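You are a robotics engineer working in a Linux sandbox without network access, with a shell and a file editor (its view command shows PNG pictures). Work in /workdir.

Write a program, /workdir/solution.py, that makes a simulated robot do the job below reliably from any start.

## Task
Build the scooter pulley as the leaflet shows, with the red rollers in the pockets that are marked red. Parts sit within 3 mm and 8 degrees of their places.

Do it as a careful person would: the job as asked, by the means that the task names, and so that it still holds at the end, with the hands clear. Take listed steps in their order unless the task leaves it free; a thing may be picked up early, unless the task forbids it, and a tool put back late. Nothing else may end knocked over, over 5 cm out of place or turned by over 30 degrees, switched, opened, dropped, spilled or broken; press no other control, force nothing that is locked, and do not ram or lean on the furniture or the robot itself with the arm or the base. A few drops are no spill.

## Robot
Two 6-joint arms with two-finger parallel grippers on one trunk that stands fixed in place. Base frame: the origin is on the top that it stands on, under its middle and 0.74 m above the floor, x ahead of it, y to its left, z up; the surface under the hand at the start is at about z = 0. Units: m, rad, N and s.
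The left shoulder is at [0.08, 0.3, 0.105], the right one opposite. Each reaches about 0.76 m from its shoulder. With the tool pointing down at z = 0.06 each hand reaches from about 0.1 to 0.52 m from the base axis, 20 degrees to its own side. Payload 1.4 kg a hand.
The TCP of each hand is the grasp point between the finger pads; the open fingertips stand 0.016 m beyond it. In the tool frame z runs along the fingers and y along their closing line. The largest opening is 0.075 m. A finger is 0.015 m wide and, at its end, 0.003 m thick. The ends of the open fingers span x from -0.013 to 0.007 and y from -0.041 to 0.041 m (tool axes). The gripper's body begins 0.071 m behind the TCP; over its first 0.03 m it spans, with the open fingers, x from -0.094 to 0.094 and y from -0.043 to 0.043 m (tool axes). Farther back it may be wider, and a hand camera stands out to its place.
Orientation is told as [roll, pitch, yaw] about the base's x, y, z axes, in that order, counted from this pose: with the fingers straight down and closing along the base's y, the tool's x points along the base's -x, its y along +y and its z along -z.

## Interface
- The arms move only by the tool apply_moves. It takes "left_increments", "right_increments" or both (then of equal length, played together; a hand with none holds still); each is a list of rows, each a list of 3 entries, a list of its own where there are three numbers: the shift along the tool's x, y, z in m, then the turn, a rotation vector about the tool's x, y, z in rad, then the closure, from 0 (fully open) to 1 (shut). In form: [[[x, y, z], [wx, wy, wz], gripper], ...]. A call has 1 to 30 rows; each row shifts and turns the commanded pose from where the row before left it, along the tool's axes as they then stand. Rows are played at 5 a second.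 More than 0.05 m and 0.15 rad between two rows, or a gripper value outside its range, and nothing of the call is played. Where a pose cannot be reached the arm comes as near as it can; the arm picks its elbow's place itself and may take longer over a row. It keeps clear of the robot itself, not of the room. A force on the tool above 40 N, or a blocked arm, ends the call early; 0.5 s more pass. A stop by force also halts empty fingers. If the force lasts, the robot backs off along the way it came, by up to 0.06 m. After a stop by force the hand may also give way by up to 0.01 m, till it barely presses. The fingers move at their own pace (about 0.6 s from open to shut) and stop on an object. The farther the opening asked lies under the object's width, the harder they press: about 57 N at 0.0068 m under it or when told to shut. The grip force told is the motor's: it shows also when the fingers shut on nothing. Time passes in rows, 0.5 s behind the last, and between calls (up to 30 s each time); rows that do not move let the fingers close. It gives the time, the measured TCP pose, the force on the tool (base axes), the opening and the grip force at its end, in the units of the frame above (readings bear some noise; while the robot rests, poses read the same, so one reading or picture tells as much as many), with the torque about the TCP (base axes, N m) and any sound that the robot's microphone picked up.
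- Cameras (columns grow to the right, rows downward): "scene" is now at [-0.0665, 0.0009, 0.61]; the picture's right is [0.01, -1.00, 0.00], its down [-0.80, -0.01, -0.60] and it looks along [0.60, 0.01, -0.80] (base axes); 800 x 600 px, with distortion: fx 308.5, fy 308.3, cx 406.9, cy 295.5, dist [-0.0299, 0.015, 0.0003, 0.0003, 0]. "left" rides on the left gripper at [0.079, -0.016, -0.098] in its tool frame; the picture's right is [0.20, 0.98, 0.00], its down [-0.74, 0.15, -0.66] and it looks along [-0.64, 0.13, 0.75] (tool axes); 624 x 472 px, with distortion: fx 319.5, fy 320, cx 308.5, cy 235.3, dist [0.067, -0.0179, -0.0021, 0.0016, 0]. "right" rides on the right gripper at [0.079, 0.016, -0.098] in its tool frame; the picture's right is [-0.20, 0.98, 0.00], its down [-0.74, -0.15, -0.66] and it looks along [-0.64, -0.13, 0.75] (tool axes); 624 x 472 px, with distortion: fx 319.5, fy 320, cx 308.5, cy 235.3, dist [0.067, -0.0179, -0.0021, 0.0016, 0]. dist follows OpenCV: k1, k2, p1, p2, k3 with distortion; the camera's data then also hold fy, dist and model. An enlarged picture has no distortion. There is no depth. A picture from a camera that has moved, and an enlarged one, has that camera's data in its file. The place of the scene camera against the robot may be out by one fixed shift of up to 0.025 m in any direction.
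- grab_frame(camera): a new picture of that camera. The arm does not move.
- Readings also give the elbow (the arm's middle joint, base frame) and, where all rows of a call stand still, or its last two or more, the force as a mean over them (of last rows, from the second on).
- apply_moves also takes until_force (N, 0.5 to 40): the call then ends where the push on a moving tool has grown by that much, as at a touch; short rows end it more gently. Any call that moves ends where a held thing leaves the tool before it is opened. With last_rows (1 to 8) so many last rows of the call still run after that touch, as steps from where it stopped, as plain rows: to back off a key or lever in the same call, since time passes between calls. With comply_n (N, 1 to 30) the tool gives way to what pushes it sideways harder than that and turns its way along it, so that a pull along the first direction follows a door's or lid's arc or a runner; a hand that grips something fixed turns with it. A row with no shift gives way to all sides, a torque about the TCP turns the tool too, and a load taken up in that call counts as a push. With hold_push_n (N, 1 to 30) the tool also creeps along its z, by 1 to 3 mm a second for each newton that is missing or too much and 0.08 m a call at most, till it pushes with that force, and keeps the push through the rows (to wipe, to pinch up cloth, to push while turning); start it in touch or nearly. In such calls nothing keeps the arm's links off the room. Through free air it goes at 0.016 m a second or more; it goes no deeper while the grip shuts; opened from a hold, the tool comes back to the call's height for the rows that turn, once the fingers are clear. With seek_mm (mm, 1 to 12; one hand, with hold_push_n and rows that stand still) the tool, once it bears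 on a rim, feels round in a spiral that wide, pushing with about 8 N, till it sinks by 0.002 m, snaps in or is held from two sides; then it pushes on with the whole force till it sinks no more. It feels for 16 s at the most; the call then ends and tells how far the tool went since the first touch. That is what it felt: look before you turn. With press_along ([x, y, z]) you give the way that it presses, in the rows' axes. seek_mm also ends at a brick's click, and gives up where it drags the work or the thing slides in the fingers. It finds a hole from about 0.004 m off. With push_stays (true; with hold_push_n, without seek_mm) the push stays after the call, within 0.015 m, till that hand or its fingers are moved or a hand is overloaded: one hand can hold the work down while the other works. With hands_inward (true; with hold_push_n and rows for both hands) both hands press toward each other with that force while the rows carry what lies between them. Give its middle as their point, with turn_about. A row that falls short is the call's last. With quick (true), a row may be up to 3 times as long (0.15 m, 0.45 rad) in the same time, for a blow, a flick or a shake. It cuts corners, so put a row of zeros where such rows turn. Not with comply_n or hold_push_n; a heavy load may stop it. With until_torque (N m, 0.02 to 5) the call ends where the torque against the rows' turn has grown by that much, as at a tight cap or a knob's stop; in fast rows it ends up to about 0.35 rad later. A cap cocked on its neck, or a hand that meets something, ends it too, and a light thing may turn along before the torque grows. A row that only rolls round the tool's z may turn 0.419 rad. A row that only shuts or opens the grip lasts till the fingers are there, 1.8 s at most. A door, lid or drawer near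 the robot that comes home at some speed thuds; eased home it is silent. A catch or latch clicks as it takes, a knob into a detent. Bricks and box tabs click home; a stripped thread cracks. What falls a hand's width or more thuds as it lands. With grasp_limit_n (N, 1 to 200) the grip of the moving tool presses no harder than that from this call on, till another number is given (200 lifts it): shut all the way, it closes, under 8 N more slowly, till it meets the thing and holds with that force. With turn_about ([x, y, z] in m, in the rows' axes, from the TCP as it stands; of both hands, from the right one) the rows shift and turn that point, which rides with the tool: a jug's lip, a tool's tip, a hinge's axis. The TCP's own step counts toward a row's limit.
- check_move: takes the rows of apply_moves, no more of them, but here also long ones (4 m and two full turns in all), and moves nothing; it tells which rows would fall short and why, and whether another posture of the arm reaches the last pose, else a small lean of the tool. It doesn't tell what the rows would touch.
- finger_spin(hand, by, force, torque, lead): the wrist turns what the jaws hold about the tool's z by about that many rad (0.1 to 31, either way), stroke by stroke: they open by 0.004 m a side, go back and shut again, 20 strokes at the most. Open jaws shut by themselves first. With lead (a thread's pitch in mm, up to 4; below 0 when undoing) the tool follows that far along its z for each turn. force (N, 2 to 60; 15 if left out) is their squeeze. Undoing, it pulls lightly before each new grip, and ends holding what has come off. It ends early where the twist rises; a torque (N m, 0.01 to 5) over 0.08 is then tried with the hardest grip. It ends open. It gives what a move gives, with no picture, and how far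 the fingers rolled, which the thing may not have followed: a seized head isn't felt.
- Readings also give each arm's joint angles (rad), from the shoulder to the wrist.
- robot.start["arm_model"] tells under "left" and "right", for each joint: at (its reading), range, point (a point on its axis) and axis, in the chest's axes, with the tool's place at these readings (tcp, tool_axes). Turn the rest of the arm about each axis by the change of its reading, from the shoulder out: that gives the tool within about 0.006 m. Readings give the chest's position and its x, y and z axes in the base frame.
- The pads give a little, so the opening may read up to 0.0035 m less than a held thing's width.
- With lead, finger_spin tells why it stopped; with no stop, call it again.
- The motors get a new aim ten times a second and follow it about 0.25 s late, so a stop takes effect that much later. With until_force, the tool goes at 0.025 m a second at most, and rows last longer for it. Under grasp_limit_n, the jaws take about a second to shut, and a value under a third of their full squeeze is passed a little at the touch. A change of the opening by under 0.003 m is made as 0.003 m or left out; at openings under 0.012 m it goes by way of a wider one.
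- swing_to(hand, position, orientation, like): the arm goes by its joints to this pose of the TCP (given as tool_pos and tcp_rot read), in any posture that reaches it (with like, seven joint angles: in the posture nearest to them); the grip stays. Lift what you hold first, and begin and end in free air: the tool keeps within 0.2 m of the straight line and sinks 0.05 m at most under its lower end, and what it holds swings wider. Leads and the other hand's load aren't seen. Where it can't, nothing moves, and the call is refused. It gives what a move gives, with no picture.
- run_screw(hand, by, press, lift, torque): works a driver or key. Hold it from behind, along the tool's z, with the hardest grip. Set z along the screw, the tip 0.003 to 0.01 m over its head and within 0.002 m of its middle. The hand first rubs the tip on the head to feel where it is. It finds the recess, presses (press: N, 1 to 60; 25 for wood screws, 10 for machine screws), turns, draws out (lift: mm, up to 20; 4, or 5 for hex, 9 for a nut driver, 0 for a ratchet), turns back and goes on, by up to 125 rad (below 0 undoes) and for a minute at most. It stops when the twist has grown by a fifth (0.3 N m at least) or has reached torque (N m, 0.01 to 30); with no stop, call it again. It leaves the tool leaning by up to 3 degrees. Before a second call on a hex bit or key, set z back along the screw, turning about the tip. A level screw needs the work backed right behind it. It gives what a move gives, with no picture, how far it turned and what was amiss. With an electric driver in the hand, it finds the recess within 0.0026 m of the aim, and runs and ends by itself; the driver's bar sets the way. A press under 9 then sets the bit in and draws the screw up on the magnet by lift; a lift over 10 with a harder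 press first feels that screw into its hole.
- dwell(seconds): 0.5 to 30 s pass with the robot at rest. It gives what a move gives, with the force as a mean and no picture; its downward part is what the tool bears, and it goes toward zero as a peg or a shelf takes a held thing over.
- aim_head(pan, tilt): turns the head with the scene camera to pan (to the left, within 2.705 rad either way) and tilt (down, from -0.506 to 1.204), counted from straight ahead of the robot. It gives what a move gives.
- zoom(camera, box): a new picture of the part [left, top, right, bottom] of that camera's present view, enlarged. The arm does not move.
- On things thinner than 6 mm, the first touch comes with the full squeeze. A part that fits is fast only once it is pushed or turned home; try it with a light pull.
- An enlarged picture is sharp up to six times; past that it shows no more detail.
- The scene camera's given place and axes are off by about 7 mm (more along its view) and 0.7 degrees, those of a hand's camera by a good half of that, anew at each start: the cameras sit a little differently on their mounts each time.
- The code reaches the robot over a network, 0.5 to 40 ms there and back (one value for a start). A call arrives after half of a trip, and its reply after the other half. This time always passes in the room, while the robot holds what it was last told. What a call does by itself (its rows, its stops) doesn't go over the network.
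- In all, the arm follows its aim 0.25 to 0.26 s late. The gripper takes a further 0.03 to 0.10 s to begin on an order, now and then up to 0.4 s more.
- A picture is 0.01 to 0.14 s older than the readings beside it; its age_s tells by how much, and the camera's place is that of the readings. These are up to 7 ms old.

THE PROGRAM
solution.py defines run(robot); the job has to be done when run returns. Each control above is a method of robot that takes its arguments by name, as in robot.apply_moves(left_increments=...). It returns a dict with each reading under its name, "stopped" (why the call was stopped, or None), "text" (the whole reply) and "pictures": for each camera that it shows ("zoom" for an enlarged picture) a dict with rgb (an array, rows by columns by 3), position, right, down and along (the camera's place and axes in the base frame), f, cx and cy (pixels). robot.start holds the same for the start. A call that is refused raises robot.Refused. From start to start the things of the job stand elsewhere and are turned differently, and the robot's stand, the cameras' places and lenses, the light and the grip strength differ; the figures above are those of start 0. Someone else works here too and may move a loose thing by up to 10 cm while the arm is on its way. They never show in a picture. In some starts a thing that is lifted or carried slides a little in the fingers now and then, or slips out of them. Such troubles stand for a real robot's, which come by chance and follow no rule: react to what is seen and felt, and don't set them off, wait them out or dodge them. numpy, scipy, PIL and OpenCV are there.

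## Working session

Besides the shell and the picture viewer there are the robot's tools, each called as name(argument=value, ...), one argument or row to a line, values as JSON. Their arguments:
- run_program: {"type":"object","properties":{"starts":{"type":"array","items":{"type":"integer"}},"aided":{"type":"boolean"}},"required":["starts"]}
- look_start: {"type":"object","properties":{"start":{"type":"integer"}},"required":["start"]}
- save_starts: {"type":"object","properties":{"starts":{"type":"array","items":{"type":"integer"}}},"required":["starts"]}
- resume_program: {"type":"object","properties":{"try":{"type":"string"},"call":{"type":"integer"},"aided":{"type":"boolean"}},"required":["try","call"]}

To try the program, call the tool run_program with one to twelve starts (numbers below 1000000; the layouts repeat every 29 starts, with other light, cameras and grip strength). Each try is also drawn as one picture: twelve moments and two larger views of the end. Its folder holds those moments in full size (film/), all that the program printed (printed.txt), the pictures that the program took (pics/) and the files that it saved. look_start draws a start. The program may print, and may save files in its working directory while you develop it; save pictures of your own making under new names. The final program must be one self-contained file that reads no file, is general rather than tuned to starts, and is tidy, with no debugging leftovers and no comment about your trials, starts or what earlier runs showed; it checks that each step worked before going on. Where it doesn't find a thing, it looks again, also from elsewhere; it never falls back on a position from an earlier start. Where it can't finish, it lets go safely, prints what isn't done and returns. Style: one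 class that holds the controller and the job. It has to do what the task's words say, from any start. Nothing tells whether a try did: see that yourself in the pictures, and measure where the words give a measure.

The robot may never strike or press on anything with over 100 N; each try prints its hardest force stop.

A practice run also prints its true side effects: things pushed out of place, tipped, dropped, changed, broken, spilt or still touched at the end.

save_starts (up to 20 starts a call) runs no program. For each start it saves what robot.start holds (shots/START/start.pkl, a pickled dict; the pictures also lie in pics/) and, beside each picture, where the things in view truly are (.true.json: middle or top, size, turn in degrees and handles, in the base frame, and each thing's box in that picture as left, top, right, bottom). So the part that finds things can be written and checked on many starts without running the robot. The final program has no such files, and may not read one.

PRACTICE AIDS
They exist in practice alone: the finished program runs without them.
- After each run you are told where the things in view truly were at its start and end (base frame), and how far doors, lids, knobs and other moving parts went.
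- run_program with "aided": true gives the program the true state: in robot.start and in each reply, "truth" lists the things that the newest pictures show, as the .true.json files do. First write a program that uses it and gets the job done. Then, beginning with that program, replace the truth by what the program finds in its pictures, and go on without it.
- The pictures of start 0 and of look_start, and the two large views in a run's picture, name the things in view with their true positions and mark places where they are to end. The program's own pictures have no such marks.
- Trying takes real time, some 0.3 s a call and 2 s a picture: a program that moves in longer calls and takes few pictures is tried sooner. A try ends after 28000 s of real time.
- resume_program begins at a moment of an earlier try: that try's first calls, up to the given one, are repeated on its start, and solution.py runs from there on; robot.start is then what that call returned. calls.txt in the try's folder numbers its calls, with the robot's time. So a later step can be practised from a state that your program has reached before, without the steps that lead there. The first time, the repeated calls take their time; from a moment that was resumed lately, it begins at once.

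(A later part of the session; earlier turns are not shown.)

```bash
cd /workdir && sed -n 330,601p src/60_class.py
```

```text
    def levels_under(self, view, kind, pixel):
        """The heights of what may bear a part that is seen at this pixel: the pulley, the board or the table."""
        def place(level):
            return onto_level(view, view.camera, pixel, level + 0.008)[0]

        tops = [0.031] if self.plate() else [0.043, 0.028] if kind is PLATE else [0.0225, 0.017, 0.01]
        levels = [BOARD_TOP + top for top in tops if self.on_sheave(place(BOARD_TOP + top))]
        if not (levels and self.on_sheave(place(BOARD_TOP))):
            levels.insert(0, BOARD_TOP * on_board(self.board, place(BOARD_TOP)))
        return levels

    def identify(self, view, kind, pixel, askew=True):
        """The best fit of a part at this pixel, whatever bears it; lying any way, or else only as it should."""
        fits = []
        for level in self.levels_under(view, kind, pixel):
            fit = spot(view, kind, pixel, kind.rests if askew else kind.rests[:1], level)
            fits.append(tumbled(view, kind, fit, pixel, level) if askew else fit)
            if self.on_sheave(fits[-1].T[:3, 3]) and not (kind.colour or view.changes):
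                fits[-1].quality -= FLATTERY
        return favourite(fits, 1)

    def on_sheave(self, point):
        return np.linalg.norm(point[:2] - self.sheave[:2, 3]) < 0.05

    def plate(self):
        return next((part for part in self.built if part.kind is PLATE), None)

    def solids(self, parts):
        """The faces of parts, in the sheave's frame."""
        return [shape(apply(part.T, part.kind.shape.faces)) for part in parts]

    def pulley(self):
        return joined(self.sheave_shape, *self.solids(self.built))

    def screened(self, view):
        """The view, told of the pulley and of the leaflet that stand in its way."""
        faces = np.r_[apply(self.sheave, self.pulley().faces), apply(self.leaflet, fan(LEAFLET.lines[:, 0]).faces)]
        return Record(**{**vars(view), "screens": np.r_[view.screens, apply(inv(view.camera), faces)]})

    def gather(self, views, kind, margin=0.0):
        """Adds the parts of a kind that pictures show to the map; a boss only if it stands, as any block looks like one that lies."""
        found = []
        for view in map(self.screened, views if self.missing(kind) else []):
            pixels = [pixel for pixel in candidates(view, kind, self.board, margin) if not self.known(view, kind, pixel)]
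            found += [(self.identify(view, kind, pixel, kind is not BOSS), view) for pixel in pixels[:kind.count + 4]]
        for fit, view in sorted(found, key=lambda pair: -pair[0].quality):
            new = not self.known(view, kind, project(view, fit.seen[:3, 3]))
            if new and fit.quality > kind.enough and self.missing(kind) > 0:
                self.lying.append(Record(kind=kind, T=fit.T, quality=fit.quality))

    def survey(self):
        """Maps the parts on the board with the scene camera; those on the pulley or behind an arm stay on the map."""
        self.park_both()
        self.lying = [part for part in self.lying if self.on_sheave(part.T[:3, 3])
                      or in_shade(self.scene.camera[:3, 3], part.T[None, :3, 3], self.both_arms())[0]]
        views = [self.scene_look(apply(self.board, [[x + dx, y, 0.01] for dx in (-0.13, 0.13) for y in (-0.15, 0.15)]))
                 for x in (-0.24, 0, 0.24)]
        for kind in (PLATE, RED, YELLOW, SHOE, BOSS):
            self.gather(views, kind)

    def search(self, kind):
        """Looks for parts that aren't on the map: on the board and round it, then with the hands' cameras.

        While one of the kind is at hand, the hands look only at the pulley, where a stray part would be in the way.
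        """
        if self.working:
            self.survey()
        if self.missing(kind) and not kind.colour:
            self.trace(kind)
        for cell in board_spots(self.board, 0.3, ASTRAY) if kind.colour else []:
            if self.missing(kind) and inside(self.scene, project(self.scene, apply(inv(self.scene.camera), cell))):
                self.gather([self.scene_look(cell + arc(0.2, 0, count=8))], kind, ASTRAY)
        cells, arms = board_spots(self.board, 0.12, ASTRAY / 2), self.both_arms()
        unseen = np.mean([in_shade(self.scene.camera[:3, 3], cells + shift, arms) for shift in arc(0.05, 0, count=6)], 0)
        far = np.linalg.norm(cells - (self.sheave[:3, 3] if self.lost_at is None else self.lost_at), axis=1)
        for k, cell in enumerate([apply(self.sheave, 0.02 * UP), *cells[np.argsort(far - 0.3 * unseen)]]):
            if not self.missing(kind) or k and self.at_hand(kind):
                return
            arm = self.visit(cell)
            if arm:
                self.gather([self.hand_look(arm, cell + arc(0.13, 0, count=8))], kind, ASTRAY)
        if not self.at_hand(kind):
            raise RuntimeError(f"no {kind.name} is to be seen")

    def trace(self, kind):
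        """Looks for a grey part, which no colour gives away, wherever the scene has changed since the job began."""
        now, fits = self.overview(), []
        now.mask = changed_pixels(self.outset, now)
        places = patches(now, kind.size, 50)
        shaded = in_shade(now.camera[:3, 3], places, np.r_[now.arms, self.outset.arms])
        for place in places[on_board(self.board, places, ASTRAY) & ~shaded][:4]:
            view = self.screened(self.scene_look(ball_round(place, kind.size + 0.03)))
            view.changes = now
            fits.append(self.identify(view, kind, project(view, apply(inv(view.camera), place))))
        if fits and favourite(fits, 1).quality > 0.9 * kind.enough:
            self.lying.append(Record(kind=kind, T=favourite(fits, 1).T, quality=favourite(fits, 1).quality))

    def stations(self, arm, middle, roll, tilt=0.1, lean=0.0, back=0.2):
        """Angles, the least tilted first, from which the hand's camera sees a point and the arm keeps clear."""
        options = []
        for more in np.arange(0, 0.8, 0.1):
            R = rz(bearing_of(arm.name, middle)) @ ry(-tilt - more) @ rx(lean) @ upright(roll)
            T = pose(R, middle - R @ (arm.eye[:3, 3] + back * unit(np.array([-0.42, 0.1 * SIDE[arm.name], 0.9]))))
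            options.append(shifted(T, max(0, back - 0.09 - T[2, 3]) * UP))
        angles, room = angles_for(arm, np.array(options))
        return angles[(room > 0.05) & (self.clearance(arm, angles, 0.075) > 0.015)]

    def visit(self, middle):
        """Brings a hand's camera to where it sees a point; gives the arm, if one gets there."""
        for arm in sorted(self.arms, key=lambda arm: (arm is not self.working, not arm.calibrated)):
            options = np.concatenate([self.stations(arm, middle, roll)[:1] for roll in np.arange(-1.5, 1.6, 0.5)])
            if len(options):
                self.engage(arm)
                self.set_gap(arm, 0.075)
                self.travel(arm, min(options, key=lambda angles: np.abs(angles - self.angles(arm)).sum()))
                return arm
        return None

    def calibrate(self, arm):
        """Learns where the camera sits by the fingers and how the joints are off, from sights of the sheave."""
        self.set_gap(arm, 0.075)
        if self.other(arm).calibrated:
            arm.errors[18:] = self.other(arm).errors[18:]
        middle, sights = apply(self.sheave, 0.02 * UP), []
        for stance in ((0, 0.1, 0, 0.215), (1.1, 0, 0.2, 0.19), (1.7, 0.35, -0.1, 0.19),
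                       (-0.3, 0.4, 0, 0.19), (-1.1, 0, -0.2, 0.19), (-1.7, 0.35, 0.1, 0.19)):
            for angles in self.stations(arm, middle, *stance)[:1]:
                self.travel(arm, angles)
                view = self.hand_look(arm, np.r_[ball_round(middle, 0.065 if sights else 0.09), self.fingertips(arm)])
                if not sights:
                    self.find_fingers(arm, view)
                fit = best_slide(view, self.pulley(), self.sheave, 0.02 if sights else 0.06)
                if fit.share > 0.45:
                    sights.append((self.angles(arm), fit.seen))
                    arm.errors = calibrated(arm, sights, levelled(self.sheave, BOARD_TOP))
        if len(sights) < 3:
            raise RuntimeError("the hand's camera does not find the sheave")
        arm.calibrated = True

    def fingertips(self, arm):
        half = self.gap(arm) / 2 + 0.012
        return apply(self.tool(arm), [[-0.01, y, z] for y in (-half, half) for z in (-0.015, 0.02)])

    def find_fingers(self, arm, view):
        fingers = fingers_shape(self.gap(arm))
        seen, _ = slide_search(view, fingers, inv(arm.eye), 0.012)
        fit = fit_pose(view, fingers, seen, loose(0.005, 0.005), spreads=(0.002, 0.0012, 0.0007, 0.0004, 0.00025))
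        if fit.share > 0.4:
            arm.eye = inv(fit.T)
            view.camera, view.screens = self.tool(arm) @ arm.eye, apply(fit.T, fingers.faces)

    # ------------------------------------------------------------ planning

    def pose_costs(self, arm, T, gap, heights, without=None):
        """How awkward tool poses are, together with the way up from them; infinite where they can't be used."""
        flat = T.reshape(-1, 4, 4)
        cost = np.full(len(flat), np.inf)
        angles, room = angles_for(arm, flat)
        open_to = np.nonzero((room > 0.025) & (flat[:, 2, 2] < -0.33))[0]
        if len(open_to):
            above = np.array([lifted(arm.name, angles[open_to], height, tilt) for height, tilt in heights])
            room = np.minimum(room[open_to], inverse(arm.name, forward(arm.name, above))[1].min(0))
            free = self.clearance(arm, above, gap, without).min(0)
            cost[open_to] = np.where((room > 0.025) & (free > -0.001), 1.5 * (slant(arm, flat[open_to]) - 0.45) ** 2
                                     + 2 * (1 - room / 0.12).clip(0) + 3 * (1 - free / 0.004).clip(0), np.inf)
        return cost.reshape(T.shape[:-2])

    def pick_costs(self, arm, part, T, gap):
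        """How awkward it is to take a part at tool poses T; more so where something hides it from the camera."""
        eyes, middle = (T @ arm.eye)[..., None, :3, 3] + HOVER * UP, part.T[:3, 3]
        line = np.insert(middle + np.linspace(0.15, 0.9, 12)[:, None] * (eyes - middle), 3, 0, -1)
        blind = off_pillars(line, self.pillars(part)) < 0
        return self.pose_costs(arm, T, gap, ((0, 0), (0.012, 2), (HOVER, 2)), part) + self.detour(arm, T) + 10 * blind

    def place_poses(self, kind, seats, grasps, height):
        """Tool poses by grasp, seat and turn of the part."""
        targets = np.array([shifted(self.sheave @ s.T, height(s) * UP) for s in seats])
        return targets[:, None] @ kind.alike @ grasps[:, None, None]

    def place_costs(self, arm, kind, seats, grasps, width):
        T = self.place_poses(kind, seats, grasps, lambda s: s.release + 0.002)
        rise = max(seats[0].entry - seats[0].release, 0.015 * (kind is PLATE))
        cost = self.pose_costs(arm, T, width + 0.005, ((0, 0), (rise + 0.004, 0), (rise + 0.02, 2)))
        return cost + (kind is SHOE) * 250 * (slant(arm, T) - 0.9).clip(0) ** 2

    def detour(self, arm, T):
        """A cost for how far tool poses are turned from the present one."""
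        return turn_between(T, self.tool(arm)) * 0.1 + turn_between(T, self.tool(arm)).clip(0, 0.4)

    def direct_plans(self, arm, parts):
        """For each part, the least awkward way to take it straight to a seat; what no relay could spare isn't counted."""
        kind = parts[0].kind
        grasps, width = grasps_of(kind)
        placing = {one.name: self.place_costs(one, kind, self.seats_for(kind), grasps, width).min((1, 2)) for one in self.arms}
        least = min(100, *[placing[one.name].min() + NEW_ARM_COST * (not one.calibrated) for one in self.arms])
        for part in parts:
            T = part.T @ kind.alike @ grasps[:, None]
            cost = self.pick_costs(arm, part, T, width + FIT.spare) + placing[arm.name][:, None] - least
            yield cheapest(arm, part, T, cost, width, FIT)

    def relay_plans(self, arm, parts):
        """Ways to pick a part up, so as to set it down where and how it can be taken to a seat."""
        for part in parts:
            for T, width in carrying_grasps(part):
                cost = self.pick_costs(arm, part, T, width + RELAY.spare) + righting_costs(part.kind, inv(part.T) @ T)
                yield cheapest(arm, part, T, cost + RELAY_COST, width, RELAY)

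    def far_plans(self, arm, parts):
        """Ways to bring in a part that lies beyond the reach of level fingers; the plate only from its holder.

        Where the part seems to float, the stretched arm sags by that much, and has that much less room.
        """
        for part in parts:
            ground = BOARD_TOP * on_board(self.board, part.T[:3, 3]) + PLATE.rests[0].height * (part.kind is PLATE)
            sunk = pose(None, np.clip(ground - underside(part), -0.008, 0.004) * UP)
            if part.kind is not PLATE:
                for T, width, cost in stretching_grasps(part, bearing_of(arm.name, part.T[:3, 3])):
                    cost += self.pick_costs(arm, part, sunk @ T, width + STRETCH.spare)
                    yield cheapest(arm, part, T, cost, width, STRETCH)
            elif beside_pillars(part.T[None, :3, 3], carried(self.board, HOLDERS[:1]))[0] < 0:
                for T, lead in scooping_grasps(part):
                    cost = sum(self.pick_costs(arm, part, sunk @ there, 0.003 + SCOOP.spare) for there in (T, T @ lead))
                    yield cheapest(arm, part, T, cost, 0.003, SCOOP, lead)

    def freeing_plans(self, arm, parts):
        """Ways to get a small part out of a tight place: as deep, and across as narrow a side, as can be."""
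        for part in parts:
            for T, width in pinching_grasps(part) if part.kind is not PLATE else []:
                above = T[:, 2] @ np.r_[FINGERTIP, 1] - part.T[2, 3]
                cost = self.pick_costs(arm, part, T, width + FREE.spare) + 1000 * above + 400 * width
                yield cheapest(arm, part, T, cost, width, FREE)

    def plans(self, arms, parts):
        """Ways to pick up these parts; the clumsier ones are worked out only where the others won't do."""
        plans = []
        for ways in (self.direct_plans, self.relay_plans, self.far_plans, self.freeing_plans):
            plans += [plan for arm in arms for plan in ways(arm, parts)]
            if min(plan.cost for plan in plans) < (RELAY_COST if ways == self.direct_plans else np.inf):
                break
        return plans

    def plan(self, arms, parts):
        """The best way to pick up one of these parts."""
        best = min(self.plans(arms, parts), key=lambda plan: plan.cost)
        if best.cost == np.inf:
            raise RuntimeError(f"the {parts[0].kind.name} is out of reach")
        return best

    def release_pose(self, arm):
        """Where and how to let the held part go on the board, so that it is best picked up again."""
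        held, kind, manner, count = arm.held, arm.held.kind, arm.held.plan.manner, 4000
        spots = board_spots(self.board, 0.015)
        spots = spots[(beside_pillars(spots, self.bumps()) > kind.size + 0.02) & on_board(self.board, spots, -kind.size - 0.02)]
        yaws, pitches = self.random.uniform([0, -0.8], [2 * np.pi, 0.7], (count, 2)).T
        taken_at, rolls = held.source @ held.plan.grasp, self.random.uniform(-0.2, 0.2, count)
        hands = axis_turns(0, rolls) @ axis_turns(1, pitches / 4) @ taken_at if manner.low else TOOL @ axis_turns(1, pitches)
        R = (axis_turns(2, yaws) @ hands @ held.T)[:, :3, :3]
        spots, (lies, cost) = self.random.choice(spots, count), settling(kind, R)
        poses = standing(kind, R, spots)
        tools = poses @ inv(held.T)
        cost += 3 * np.linalg.norm(spots - self.sheave[:3, 3], axis=1) + 2 * ~on_board(self.board, spots, -0.05)
        usable = np.argsort(cost + 100 * (angles_for(arm, tools)[1] < 0.05))[:400]
        leaving = tools[usable] @ np.array([[np.eye(4)], [held.plan.lead]])
        cost = cost[usable] + self.pose_costs(arm, leaving, held.width + manner.parting, ((0.001, 0), (HOVER, 2))).max(0)
        parts = [Record(kind=kind, T=standing(kind, lies[[k]], spots[[k]])[0], release=poses[k], cost=paid)
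                 for paid, k in sorted(zip(cost, usable))[:30] if paid < np.inf]
        if not parts:
            return pose((taken_at @ held.T)[:3, :3], held.source[:3, 3])
        return min(self.plans(self.arms, parts), key=lambda plan: min(plan.cost, 50) + 0.5 * plan.part.cost).part.release

    def seats_for(self, kind):
        return [place for place in self.open_seats if place.kind is kind]
```

```bash
cd /workdir && cat src/00_header.py src/10_geometry.py src/15_arm.py src/25_parts.py src/55_grasps.py
```

```text
"""Builds the scooter pulley: boss, red rollers, yellow rollers, ramp plate, guide shoes.

The scene camera maps the board. A hand camera then fits edge models of the parts, of the sheave
and of the fingers to its pictures: that calibrates the arm, guides each grasp and each insertion,
and checks the result.
"""
from types import SimpleNamespace as Record

import cv2
import numpy as np
from scipy.ndimage import gaussian_filter1d
from scipy.optimize import least_squares
from scipy.sparse.csgraph import dijkstra
from scipy.spatial import KDTree
from scipy.spatial.transform import Rotation

PIXEL_MIDDLE = 0.5
EDGE_NOISE = 2.0
BOARD_TOP = 0.015
UP = np.array([0.0, 0.0, 1.0])


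# ---------------------------------------------------------------- poses

def rot(v):
    """Rotation matrix of a rotation vector."""
    return cv2.Rodrigues(np.asarray(v, float))[0]


def rotvec(R):
    return Rotation.from_matrix(R).as_rotvec()


def rx(a):
    return rot([a, 0, 0])


def ry(a):
    return rot([0, a, 0])


def rz(a):
    return rot([0, 0, a])


def pose(R=None, p=(0, 0, 0)):
    T = np.eye(4)
    if R is not None:
        T[:3, :3] = R
    T[:3, 3] = p
    return T


def inv(T):
    return pose(T[:3, :3].T, -T[:3, :3].T @ T[:3, 3])


def apply(T, points):
    return np.asarray(points, float) @ T[:3, :3].T + T[:3, 3]


def nudge(T, d):
    """T shifted by d[:3] and turned by d[3:], both in its own axes."""
    return T @ pose(rot(d[3:]), d[:3])


def between(A, B):
    """The nudge that takes A to B."""
    D = inv(A) @ B
    return np.r_[D[:3, 3], rotvec(D[:3, :3])]


def turn_between(A, B):
    return np.arccos(np.clip(((A[..., :3, :3] * B[..., :3, :3]).sum((-1, -2)) - 1) / 2, -1, 1))


def shifted(T, d):
    """T shifted by d in the outer frame."""
    return pose(None, d) @ T


def yaw_of(T):
    return np.arctan2(T[1, 0], T[0, 0])


def wrap(angle, period=2 * np.pi):
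    return (angle + period / 2) % period - period / 2


def unit(v):
    return v / np.maximum(np.linalg.norm(v, axis=-1, keepdims=True), 1e-12)


def levelled(T, z):
    return pose(rz(yaw_of(T)), [T[0, 3], T[1, 3], z])


def ball_round(middle, radius):
    """Points on a ball."""
    return middle + radius * unit(np.indices((3, 3, 3)).reshape(3, -1).T - 1.0)


# ---------------------------------------------------------------- the arm's geometry
# Six angles, zero with the upper arm upright, the forearm level and the tool pointing down:
# turn about z, three pitches about y, a lean about x and the roll about z.

SIDE = {"left": 1, "right": -1}
AXES = (2, 1, 1, 1, 0, 2)
LINKS = np.array([[0.06, 0.3, 0.105], [0.02, 0, 0], [0, 0, 0.264], [0.245, 0, 0.06], [0, 0, -0.074], [0, 0, 0]])
TOOL = pose(np.diag([-1.0, 1.0, -1.0]), [-0.044, 0, -0.1663])
LOWEST = np.array([-2.5, -1.535, -1.535, -3.106, -1.535, -2.059])
HIGHEST = np.array([2.5, 2.059, 1.483, -0.035, 1.535, 2.059])


def axis_turns(axis, angles):
    i, j = (axis + 1) % 3, (axis + 2) % 3
    T = np.zeros(np.shape(angles) + (4, 4))
    T[..., axis, axis] = T[..., 3, 3] = 1
    T[..., i, i] = T[..., j, j] = np.cos(angles)
    T[..., j, i] = np.sin(angles)
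    T[..., i, j] = -T[..., j, i]
    return T


def link_frames(hand, angles):
    """The frames of the six links and of the tool, in the base frame."""
    frames, T = [], np.eye(4)
    for k, axis in enumerate(AXES):
        step = axis_turns(axis, np.asarray(angles)[..., k])
        step[..., :3, 3] = LINKS[k] * [1, SIDE[hand], 1]
        T = T @ step
        frames.append(T)
    return frames + [T @ TOOL]


def forward(hand, angles):
    return link_frames(hand, angles)[-1]


def inverse(hand, T):
    """The angles for tool poses, and how far (rad) they stay inside the limits; below zero: out of reach."""
    W = np.asarray(T) @ inv(TOOL)
    w = W[..., :3, 3] - LINKS[0] * [1, SIDE[hand], 1]
    turn = np.arctan2(w[..., 1], w[..., 0])
    M = axis_turns(2, -turn)[..., :3, :3] @ W[..., :3, :3]
    pitch = np.arctan2(M[..., 0, 2], M[..., 2, 2])
    lean = -np.arcsin(np.clip(M[..., 1, 2], -1, 1))
    roll = np.arctan2(M[..., 1, 0], M[..., 1, 1])
    out = np.hypot(w[..., 0], w[..., 1]) - LINKS[1, 0] - LINKS[4, 2] * np.sin(pitch)
    up = w[..., 2] - LINKS[4, 2] * np.cos(pitch)
    upper, fore = np.linalg.norm(LINKS[2:4], axis=1)
    cosine = (out ** 2 + up ** 2 - upper ** 2 - fore ** 2) / (2 * upper * fore)
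    bend = np.arccos(np.clip(cosine, -1, 1))
    shoulder = np.arctan2(out, up) - np.arctan2(fore * np.sin(bend), upper + fore * np.cos(bend))
    elbow = bend - np.arctan2(LINKS[3, 0], LINKS[3, 2])
    angles = np.stack([turn, shoulder, elbow, pitch - shoulder - elbow, lean, roll], -1)
    room = np.minimum(angles - LOWEST, HIGHEST - angles).min(-1)
    return angles, np.minimum(room, 3 * (0.99 - cosine))


def bearing_of(hand, point):
    return np.arctan2(point[1] - LINKS[0, 1] * SIDE[hand], point[0] - LINKS[0, 0])


def far_off(point):
    """Whether a point is far from both arms."""
    return np.hypot(point[0] - LINKS[0, 0], abs(point[1]) - LINKS[0, 1]) > 0.63


def jacobian(hand, angles):
    """How each joint shifts the TCP and turns the tool, in the base's axes."""
    frames = link_frames(hand, angles)
    axes = np.array([T[:3, axis] for T, axis in zip(frames, AXES)])
    arms = frames[-1][:3, 3] - np.array([T[:3, 3] for T in frames[:6]])
    return np.c_[np.cross(axes, arms), axes].T


def told_angles(state, hand):
    q = np.delete(state[hand + "_joint angles"], 2) - np.array([0, 0, 1, 1, 1, 0]) * np.pi / 2
    return q * [-SIDE[hand], 1, 1, 1, SIDE[hand], SIDE[hand]]


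def as_told(angles, hand):
    """Joint angles as the robot counts them."""
    q = angles * [-SIDE[hand], 1, 1, 1, SIDE[hand], SIDE[hand]] + np.array([0, 0, 1, 1, 1, 0]) * np.pi / 2
    return np.insert(q, 2, 0.0).tolist()


def told_pose(state, hand):
    R = Rotation.from_euler("xyz", state[hand + "_tcp_rot"]).as_matrix()
    return pose(R @ TOOL[:3, :3], state[hand + "_tool_pos"])


def upright(yaw):
    """The tool's axes when it points straight down."""
    return rz(yaw) @ TOOL[:3, :3]


# ---------------------------------------------------------------- the things of the job (sizes in mm)

def sheave_shape(marked=()):
    """Pockets lie at multiples of 60 degrees, posts at 30, 150 and 270 degrees."""
    half, top = 7.62, 22.09
    corner = np.array([46.9, half, top])
    wedge = np.array([corner, [half * np.sqrt(3), half, top], rz(np.pi / 3) @ (corner * [1, -1, 1])])
    sector = joined(path(wedge), strip(wedge, wedge * [1, 1, 0.2]), fan(np.r_[wedge[1:2], arc(47.63, top, 0.16, 0.887, 4)]),
                    path([[28.95, -half, 10.48], [28.95, half, 10.48]]))
    post = moved(pose(rz(np.pi / 6)), block((38, 49.65), (-1.83, 1.83), (top, 43)))
    mark = path([[46.98, -6.87, 24.41], [52, -6.87, 24.41], [52, 6.87, 24.41], [46.98, 6.87, 24.41]], True)
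    rim = []
    for k in range(6):
        start, end = 0.166 * (k in marked), np.pi / 3 - 0.166 * ((k + 1) % 6 in marked)
        piece = [path(arc(r, 23.74, start, end, 12)) for r in (47.63, 51.8)] + [mark] * (k in marked)
        rim.append(moved(pose(rz(k * np.pi / 3)), joined(*piece)))
    wall = turned([(51.8, 4), (51.8, 23.74), (47.63, 23.74), (47.63, top)])
    hub = joined(turned([(16.1, 4), (16.1, 26.3), (15.44, 27.16), (12.37, 27.16), (12.37, 4)], 16),
                 circles((15.44, 27.16), (12.37, 27.16)))
    return in_metres(joined(around(sector, 6), around(post, 3), wall, hub, *rim))


def roller_shape(bore):
    profile = [(0, -7), (8.25, -7), (9, -6.25), (9, 6.25), (8.25, 7), (0, 7)]
    core = circles(*[(radius, z) for radius in (bore, 5.65) for z in (-7, 7)])
    return in_metres(joined(turned(profile, 16), core, shape(barrels=[profile])))


def boss_shape():
    top = [(12, 12.8), (11.05, 14), (8.03, 14), (7.45, 13.4)]
    profile = [(r, -z) for r, z in top[::-1]] + top
    return in_metres(joined(turned(profile + profile[:1], 16), circles(*profile), shape(barrels=[profile[3:5]])))


def plate_shape():
    radius, half, root = 45.73, 5.57, 33.4
    start = np.arcsin(half / radius)
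    low = np.r_[[[radius * np.cos(start), -half, 0], [root, -half, 0], [root, half, 0]],
                arc(radius, 0, start, 2 * np.pi / 3 - start, 24)]
    high = low + [0, 0, 3]
    coarse = np.r_[0:3, 3:28:4]
    following = [rz(2 * np.pi / 3) @ high[1]]
    third = joined(path(low), path(high), strip(low[coarse], high[coarse]),
                   fan(np.r_[[[0, 0, 3]], high[1:3], following]), fan(np.r_[high[coarse[2:]], following]))
    hub = [(12.92, 3), (12.92, 14.2), (12.03, 14.9), (7.26, 14.9), (7.26, 0)]
    return in_metres(joined(around(third, 3), turned(hub, 16), circles(hub[0], hub[2], hub[3]), shape(barrels=[hub[:2]])))


def shoe_shape():
    """The opening faces +x, and the narrower foot is at the bottom."""
    pieces = []
    for half, bottom, top in ((7.94, -2.5, 7.45), (5, -7.45, -2.5)):
        side = np.array([[-6.45, half, bottom], [6.45, half, bottom], [6.45, 2.5, bottom], [-3, 2.5, bottom]])
        low = np.r_[side, side[::-1] * [1, -1, 1]]
        high = low + [0, 0, top - bottom]
        pieces += [path(low, True), shape(lines=np.stack([low, high], 1))] + [path(high, True)] * (top > 0)
        pieces += [block(x, y, (bottom, top), lined=False) for x, y in
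                   (((-6.45, -3), (-half, half)), ((-3, 6.45), (2.5, half)), ((-3, 6.45), (-half, -2.5)))]
    return in_metres(joined(*pieces))


def fingers_shape(gap):
    """Both fingers in the tool's frame, at a gap given in metres."""
    corners = np.array([[2, -0.2, 16], [-11.2, 0.05, 15.5], [-46.7, 1.55, -26], [2.2, 1.77, -33],
                        [2, 2.84, 16], [2.1, 7.57, -11.2], [2.2, 16.4, -33]]) + [0, 500 * gap, 0]
    pieces = []
    for side in (1, -1):
        tip, heel, back, root, outer_tip, knee, outer_root = corners * [1, side, 1]
        pieces += [path([root, tip, heel, back]), path([tip, outer_tip, knee, outer_root]), fan([root, tip, heel, back]),
                   fan([root, tip, outer_tip, knee, outer_root]), fan([back, heel, outer_tip, knee, outer_root])]
    return in_metres(joined(*pieces, block((-95, 8), (-62, 62), (-110, -40), lined=False)))


BOARD_HALF = np.array([0.36, 0.14])
BOARD = path(BOARD_HALF[[0, 1, 1]] * [[-1, -1, 0], [1, -1, 0], [1, 1, 0], [-1, 1, 0]], True)
LEAFLET = in_metres(path([[-210, -96, 0], [210, -96, 0], [210, 52, 265], [-210, 52, 265]], True))


def spins(count, flips=1):
    return np.array([pose(rz(2 * np.pi * k / count) @ rx(np.pi * j)) for j in range(flips) for k in range(count)])


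def rest(R, height, turns):
    """A way to lie on a level: the part's axes, the height of its origin and the yaws that look different."""
    return Record(R=R, height=height / 1000, yaws=np.radians(turns))


ROLLER_RESTS = [rest(rx(np.pi / 2), 9, range(0, 180, 15)), rest(np.eye(3), 7, [0])]
SHOE_RESTS = [rest(R, height, range(0, 360, 15)) for R, height in (
    (np.eye(3), 7.5), (ry(np.pi / 2), 6.5), (ry(-np.pi / 2), 6.5), (rx(np.pi / 2), 8), (rx(-np.pi / 2), 8), (rx(np.pi), 7.5))]

# alike: the turns that leave the part as it is; size: the radius of a ball round it;
# enough: the quality at which a fit is believed; spans: the lines along which fingers can hold it, with its width there.
X, Y, Z = np.eye(3)
BOSS = Record(name="boss", count=1, shape=boss_shape(), colour=None, alike=spins(24, 2), size=0.018, enough=0.5,
              rests=[rest(np.eye(3), 14, [0]), rest(rx(np.pi / 2), 12, range(0, 180, 12))], spans=[(X, 24), (Z, 28)])
RED = Record(name="red roller", count=3, shape=roller_shape(2.1), colour="red", alike=spins(36, 2), size=0.011, enough=0.3,
             rests=ROLLER_RESTS, spans=[(X, 18), (Z, 14)])
YELLOW = Record(**{**vars(RED), "name": "yellow roller", "shape": roller_shape(4.3), "colour": "yellow"})
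PLATE = Record(name="ramp plate", count=1, shape=plate_shape(), colour=None, alike=spins(3), size=0.046, enough=0.45,
               rests=[rest(np.eye(3), height, range(0, 120, 6)) for height in (7, 0)],
               spans=[(line, 26) for line in arc(1, 0, 0, np.pi / 4, 3)] + [(Z, 3)])
SHOE = Record(name="guide shoe", count=3, shape=shoe_shape(), colour="blue", alike=spins(1), size=0.012, enough=0.3,
              rests=SHOE_RESTS, spans=[(X, 13), (Y, 16), (Z, 15)])
KINDS = (BOSS, RED, YELLOW, PLATE, SHOE)


# ---------------------------------------------------------------- grasps and seats

FINGERTIP = np.array([-0.0046, 0, 0.0158])
PITCHES = np.radians(np.arange(-49, 50, 7))
HOVER = 0.03
CRUISE = 0.11
SKIM = 0.008
ASTRAY = 0.2
PLATE_HEIGHT = 0.0285
RAIL_HEIGHT = 0.0036
BOARD_PULL = 0.04
RELAY_COST = 4.0
NEW_ARM_COST = 1.5

# The manners of grasping. spare: how much wider than the part the fingers open to take it; press: how far they go on
# after landing; parting: how much they open to let it go; low: whether the hand lies low instead of pointing down.
FIT = Record(spare=0.012, press=0, parting=0.006, low=False)
RELAY = Record(spare=0.01, press=0, parting=0.006, low=False)
FREE = Record(spare=0.007, press=0.002, parting=0.006, low=False)
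STRETCH = Record(spare=0.007, press=0.005, parting=0.008, low=True)
SCOOP = Record(spare=0.047, press=0.004, parting=0.047, low=True)


def grasp(yaw, pitch, height):
    """The tool's pose over a part's origin, with the middle of the fingertips at that height."""
    R = upright(yaw) @ ry(pitch)
    return pose(R, height * UP - R @ FINGERTIP)


def grasps_of(kind):
    """The tool's poses in a part's frame (but for the turns that leave the part as it is), and the width held."""
    if kind is BOSS:
        return np.array([grasp(0, pitch, 0.004) for pitch in PITCHES]), 0.024
    if kind is PLATE:
        return np.array([grasp(yaw, pitch, 0.007 + 0.004 * abs(pitch))
                         for yaw in np.radians(range(0, 120, 12)) for pitch in PITCHES]), 0.026
    if kind is SHOE:
        return np.array([grasp(yaw, pitch, 0.0005 + 0.003 * abs(pitch)) for yaw in (0, np.pi) for pitch in PITCHES]), 0.016
    return np.array([pose(rx(np.pi / 2)) @ shifted(grasp(0, 0, -0.0005), [0.001, 0, 0])]), 0.014


def underside(part):
    return apply(part.T, part.kind.shape.faces)[..., 2].min()


def carrying_grasps(part):
    """Tool poses (room's axes) that take a part any way it lies, though not fit for its seat: pairs of poses and width."""
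    kind, turns = part.kind, (part.T @ part.kind.alike)[:, :3, :3]
    middle = apply(part.T, 0.011 * UP * (kind is PLATE))
    ground = underside(part) + 0.003 * (kind is PLATE) + RAIL_HEIGHT * (kind.rests is ROLLER_RESTS)
    families = []
    for line, width in kind.spans:
        lines = np.r_[turns @ line, -turns @ line]
        lines = lines[np.abs(lines[:, 2]) < 0.2]
        poses = []
        for yaw in np.unique(np.round(np.arctan2(-lines[:, 0], lines[:, 1]) / 0.03)) * 0.03:
            for pitch in np.radians(np.arange(-70, 71, 7)):
                T = shifted(grasp(yaw, pitch, 0), middle) @ pose(None, 0.003 * UP)
                corner = apply(T, FINGERTIP)[2] - 0.0066 * abs(np.sin(pitch))
                poses.append(shifted(T, max(ground + 0.002 - corner, 0) * UP))
        families += [(np.array(poses), width / 1000)] * bool(poses)
    return families


def shallower(T):
    """The way up along the faces of the fingers, for tool poses T."""
    return unit(UP - T[..., 2, 1, None] * T[..., :3, 1])


def stretching_grasps(part, bearing):
    """Tool poses (room's axes) that reach far out along a bearing: triples of poses, width and cost.

    The hand lies low, and is rolled to keep its camera off the ground; the fingertips' corners do the holding.
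    With too little roll they would catch a roller's rails, and with too much they would squeeze it out.
    """
    pitch, lean, roll = np.radians(np.mgrid[-70:-39:1.5, -16:17:4, -57:58:3].reshape(3, -1))
    poses = pose(rz(bearing), part.T[:3, 3]) @ axis_turns(1, pitch) @ axis_turns(0, lean) @ axis_turns(2, roll)
    poses = poses @ pose(upright(0)) @ pose(None, [0.002, 0, -0.0145])
    poses = poses[(np.abs(poses[:, 2, 1]) > 0.18) & (np.abs(poses[:, 2, 1]) < 0.68)]
    for line, width in part.kind.spans:
        skew = 1 - np.square((part.T @ part.kind.alike)[:, :3, :3] @ line @ poses[:, :3, 1].T).max(0)
        T, skew = poses[skew < 0.08], skew[skew < 0.08]
        slope = T[:, 2, 1]
        corner = T[:, 2] @ [0.002, 0, 0.016, 1] - np.abs(slope) * (width / 2000 + STRETCH.spare / 2 + 0.003)
        T[:, :3, 3] += shallower(T) * ((underside(part) + 0.002 - corner).clip(0) / np.sqrt(1 - slope ** 2))[:, None]
        if len(T):
            yield T, width / 1000, 20 * (slope ** 2 + skew)


def scooping_grasps(plate):
    """Tool poses (room's axes) with one finger slid under the rim of a raised plate, between its notches.

    They come in pairs of poses and lead: the tool's steeper pose short of the rim, in its own frame.
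    """
    for side in (1, -1):
        toe = pose(None, FINGERTIP + [0, side * (SCOOP.spare / 2 + 0.0045), 0])
        ground = levelled(plate.T, plate.T[2, 3] - 0.006)
        poses = [ground @ pose(rz(np.radians(sector + turn))) @ pose(ry(-pitch) @ upright(side * np.pi / 2), [-0.04, 0, 0])
                 for sector in (0, 120, 240) for turn in range(-36, 37, 6) for pitch in np.radians(range(60, 72, 2))]
        yield np.array(poses) @ inv(toe), toe @ pose(rx(-0.3 * side), [0, 0.009 * side, -0.022]) @ inv(toe)


def pinching_grasps(part):
    """Tool poses (room's axes) that take as much of a part as stands out of a tight place: pairs of poses and width."""
    corners = apply(part.T, part.kind.shape.faces)
    for yaw in np.radians(range(0, 360, 10)):
        poses = [shifted(grasp(yaw, pitch, height), part.T[:3, 3]) for height in (-0.003, 0, 0.003, 0.005) for pitch in PITCHES]
        yield np.array(poses), np.ptp(corners @ upright(yaw)[:, 1])


def board_grasps(board):
    """Tool poses (room's axes) at the two blocks of the sheave's fixture that are near the board's middle line."""
    return board @ np.array([pose(rz(turn), [0, -0.02, 0]) @ shifted(grasp(yaw, pitch, 0.006), [0.062, 0, 0])
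                             for turn in (np.pi / 4, 3 * np.pi / 4) for yaw in (0, np.pi) for pitch in PITCHES])


def settling(kind, R):
    """How parts come to lie that are let go turned by R, and a cost for their tipping over and for lying amiss."""
    ups = np.concatenate([way.R[2] @ kind.alike[:, :3, :3] for way in kind.rests])
    nearest = np.argmax(R[:, 2] @ ups.T, 1)
    up = np.einsum("nij,nj->ni", R, ups[nearest])
    tip = np.arccos(np.clip(up[:, 2], -1, 1))
    amiss = np.array([1 - way.R[2] @ kind.rests[0].R[2] for way in kind.rests])[nearest // len(kind.alike)]
    return Rotation.from_rotvec(unit(np.cross(up, UP)) * tip[:, None]).as_matrix() @ R, 6 * amiss + 1000 * kind.size * tip ** 2


def standing(kind, R, spots):
    """The poses of parts that are turned by R and touch the ground at spots."""
    corners = np.unique(kind.shape.faces.reshape(-1, 3), axis=0)
    return np.array([pose(turn, spot - (corners @ turn[2]).min() * UP) for turn, spot in zip(R, spots)])


def righting_costs(kind, grasps):
    """The least cost of settling with which a part can be set down from these grasps (part's frame)."""
    back = np.swapaxes(grasps[:, :3, :3], 1, 2)
    return np.min([settling(kind, upright(0) @ ry(pitch) @ back)[1] + pitch ** 2 for pitch in PITCHES[1:-2]], 0)


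def slant(arm, T):
    """How far from straight down the hand's camera looks at the fingertips, for tool poses T."""
    return np.arccos(T[..., 2, :3] @ unit(arm.eye[:3, 3] - FINGERTIP))


def cheapest(arm, part, T, cost, width, manner, lead=np.eye(4)):
    """The plan to take a part at the cheapest of the tool poses T; an arm that is yet to be calibrated costs more."""
    best = np.unravel_index(np.argmin(cost), cost.shape)
    return Record(cost=cost[best] + NEW_ARM_COST * (not arm.calibrated), arm=arm, part=part, grasp=inv(part.T) @ T[best],
                  width=width, manner=manner, lead=lead)


def squared_up(kind, R):
    """A part's axes R in the tool's frame, once the fingers have turned its nearest span onto their closing line."""
    lines = np.concatenate([R @ kind.alike[:, :3, :3] @ line for line, _ in kind.spans])
    line = lines[np.argmax(np.abs(lines[:, 1]))]
    return rot(np.cross(line, Y) * np.sign(line[1])) @ R


def seat(kind, turn, radii, heights, slack, play, R=None):
    """A part's place in the sheave's frame, at a turn in degrees; all lengths in mm.

    radii: where the part's origin goes in and where it ends.
    heights: where it is lined up, where the seat has caught it, where it is let go and where it ends.
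    slack: the shifts outward, sideways and up and the three turns (degrees) that pass in lining it up.
    play: how far the part may be taken to lie off its end, sideways and in height, when it is looked at.
    """
    axes = pose(rz(np.radians(turn))) @ pose(None, [radii[0] / 1000, 0, 0])
    entry, caught, release, home = np.array(heights) / 1000
    return Record(kind=kind, axes=axes, T=axes @ pose(R), entry=entry, caught=caught, release=release,
                  home=axes @ pose(R, [(radii[1] - radii[0]) / 1000, 0, home]), play=np.array(play) / 1000,
                  slack=np.r_[np.array(slack[:3]) / 1000, np.radians(slack[3:])])


def seats_of(marked):
    seats = [seat(BOSS, 0, (0, 0), (43.2, 34, 28, 14), (0.7, 0.7, 9, 2, 2, 90), (0.1, 4))]
    seats += [seat(RED if k in marked else YELLOW, 60 * k, (27.5, 25.4), (33.1, 29.3, 25.2, 19), (2, 0.7, 9, 3, 90, 3),
                   (2, 1), rx(np.pi / 2)) for k in range(6)]
    seats += [seat(PLATE, 30, (0, 0), (29.5, 29.5, 29.5, 28.5), (0.35, 0.35, 1.8, 1.5, 1.5, 0.35), (2, 0.6))]
    return seats + [seat(SHOE, turn, (37.5, 40.5), (53, 36.2, 33.8, 34), (1.8, 0.7, 9, 2.5, 3, 2.5), (1, 4))
                    for turn in (30, 150, 270)]


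def off_seat(place, target, T):
    """Where a part at T (sheave's frame) is, and how it is turned from its target, in the seat's axes."""
    into = inv(place.axes)
    return np.r_[(into @ T)[:3, 3], into[:3, :3] @ rotvec(T[:3, :3] @ target[:3, :3].T)]


def seated(place, T):
    """Whether a part at T (sheave's frame) sits in its seat."""
    turn = turn_between(T @ place.kind.alike, place.home).min()
    return np.linalg.norm((T - place.home)[:3, 3].clip([-1, -1, 0])) < 0.0028 and turn < np.radians(9)


def notch_offset(plate, place):
    """How far outward, sideways and upward the plate's notch lies from where it belongs at a shoe's seat."""
    notches = apply(inv(levelled(place.home, PLATE_HEIGHT)) @ plate, arc(0.0405, 0, count=3))
    return notches[np.argmin(np.linalg.norm(notches, axis=1))]


def notch_fits(plate, place):
    outward, sideways, _ = notch_offset(plate, place)
    return outward < 0.0009 and abs(sideways) < 0.0012


def load_balls(kind, held):
    """The balls of a held part in the tool's frame."""
    if kind is PLATE:
        return carried(held, np.c_[np.r_[arc(0.041, 0, count=16), arc(0.02, 0, count=6)], np.full(24, 0.006)])
    return carried(held, [[0, 0, 0, kind.size]])
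```

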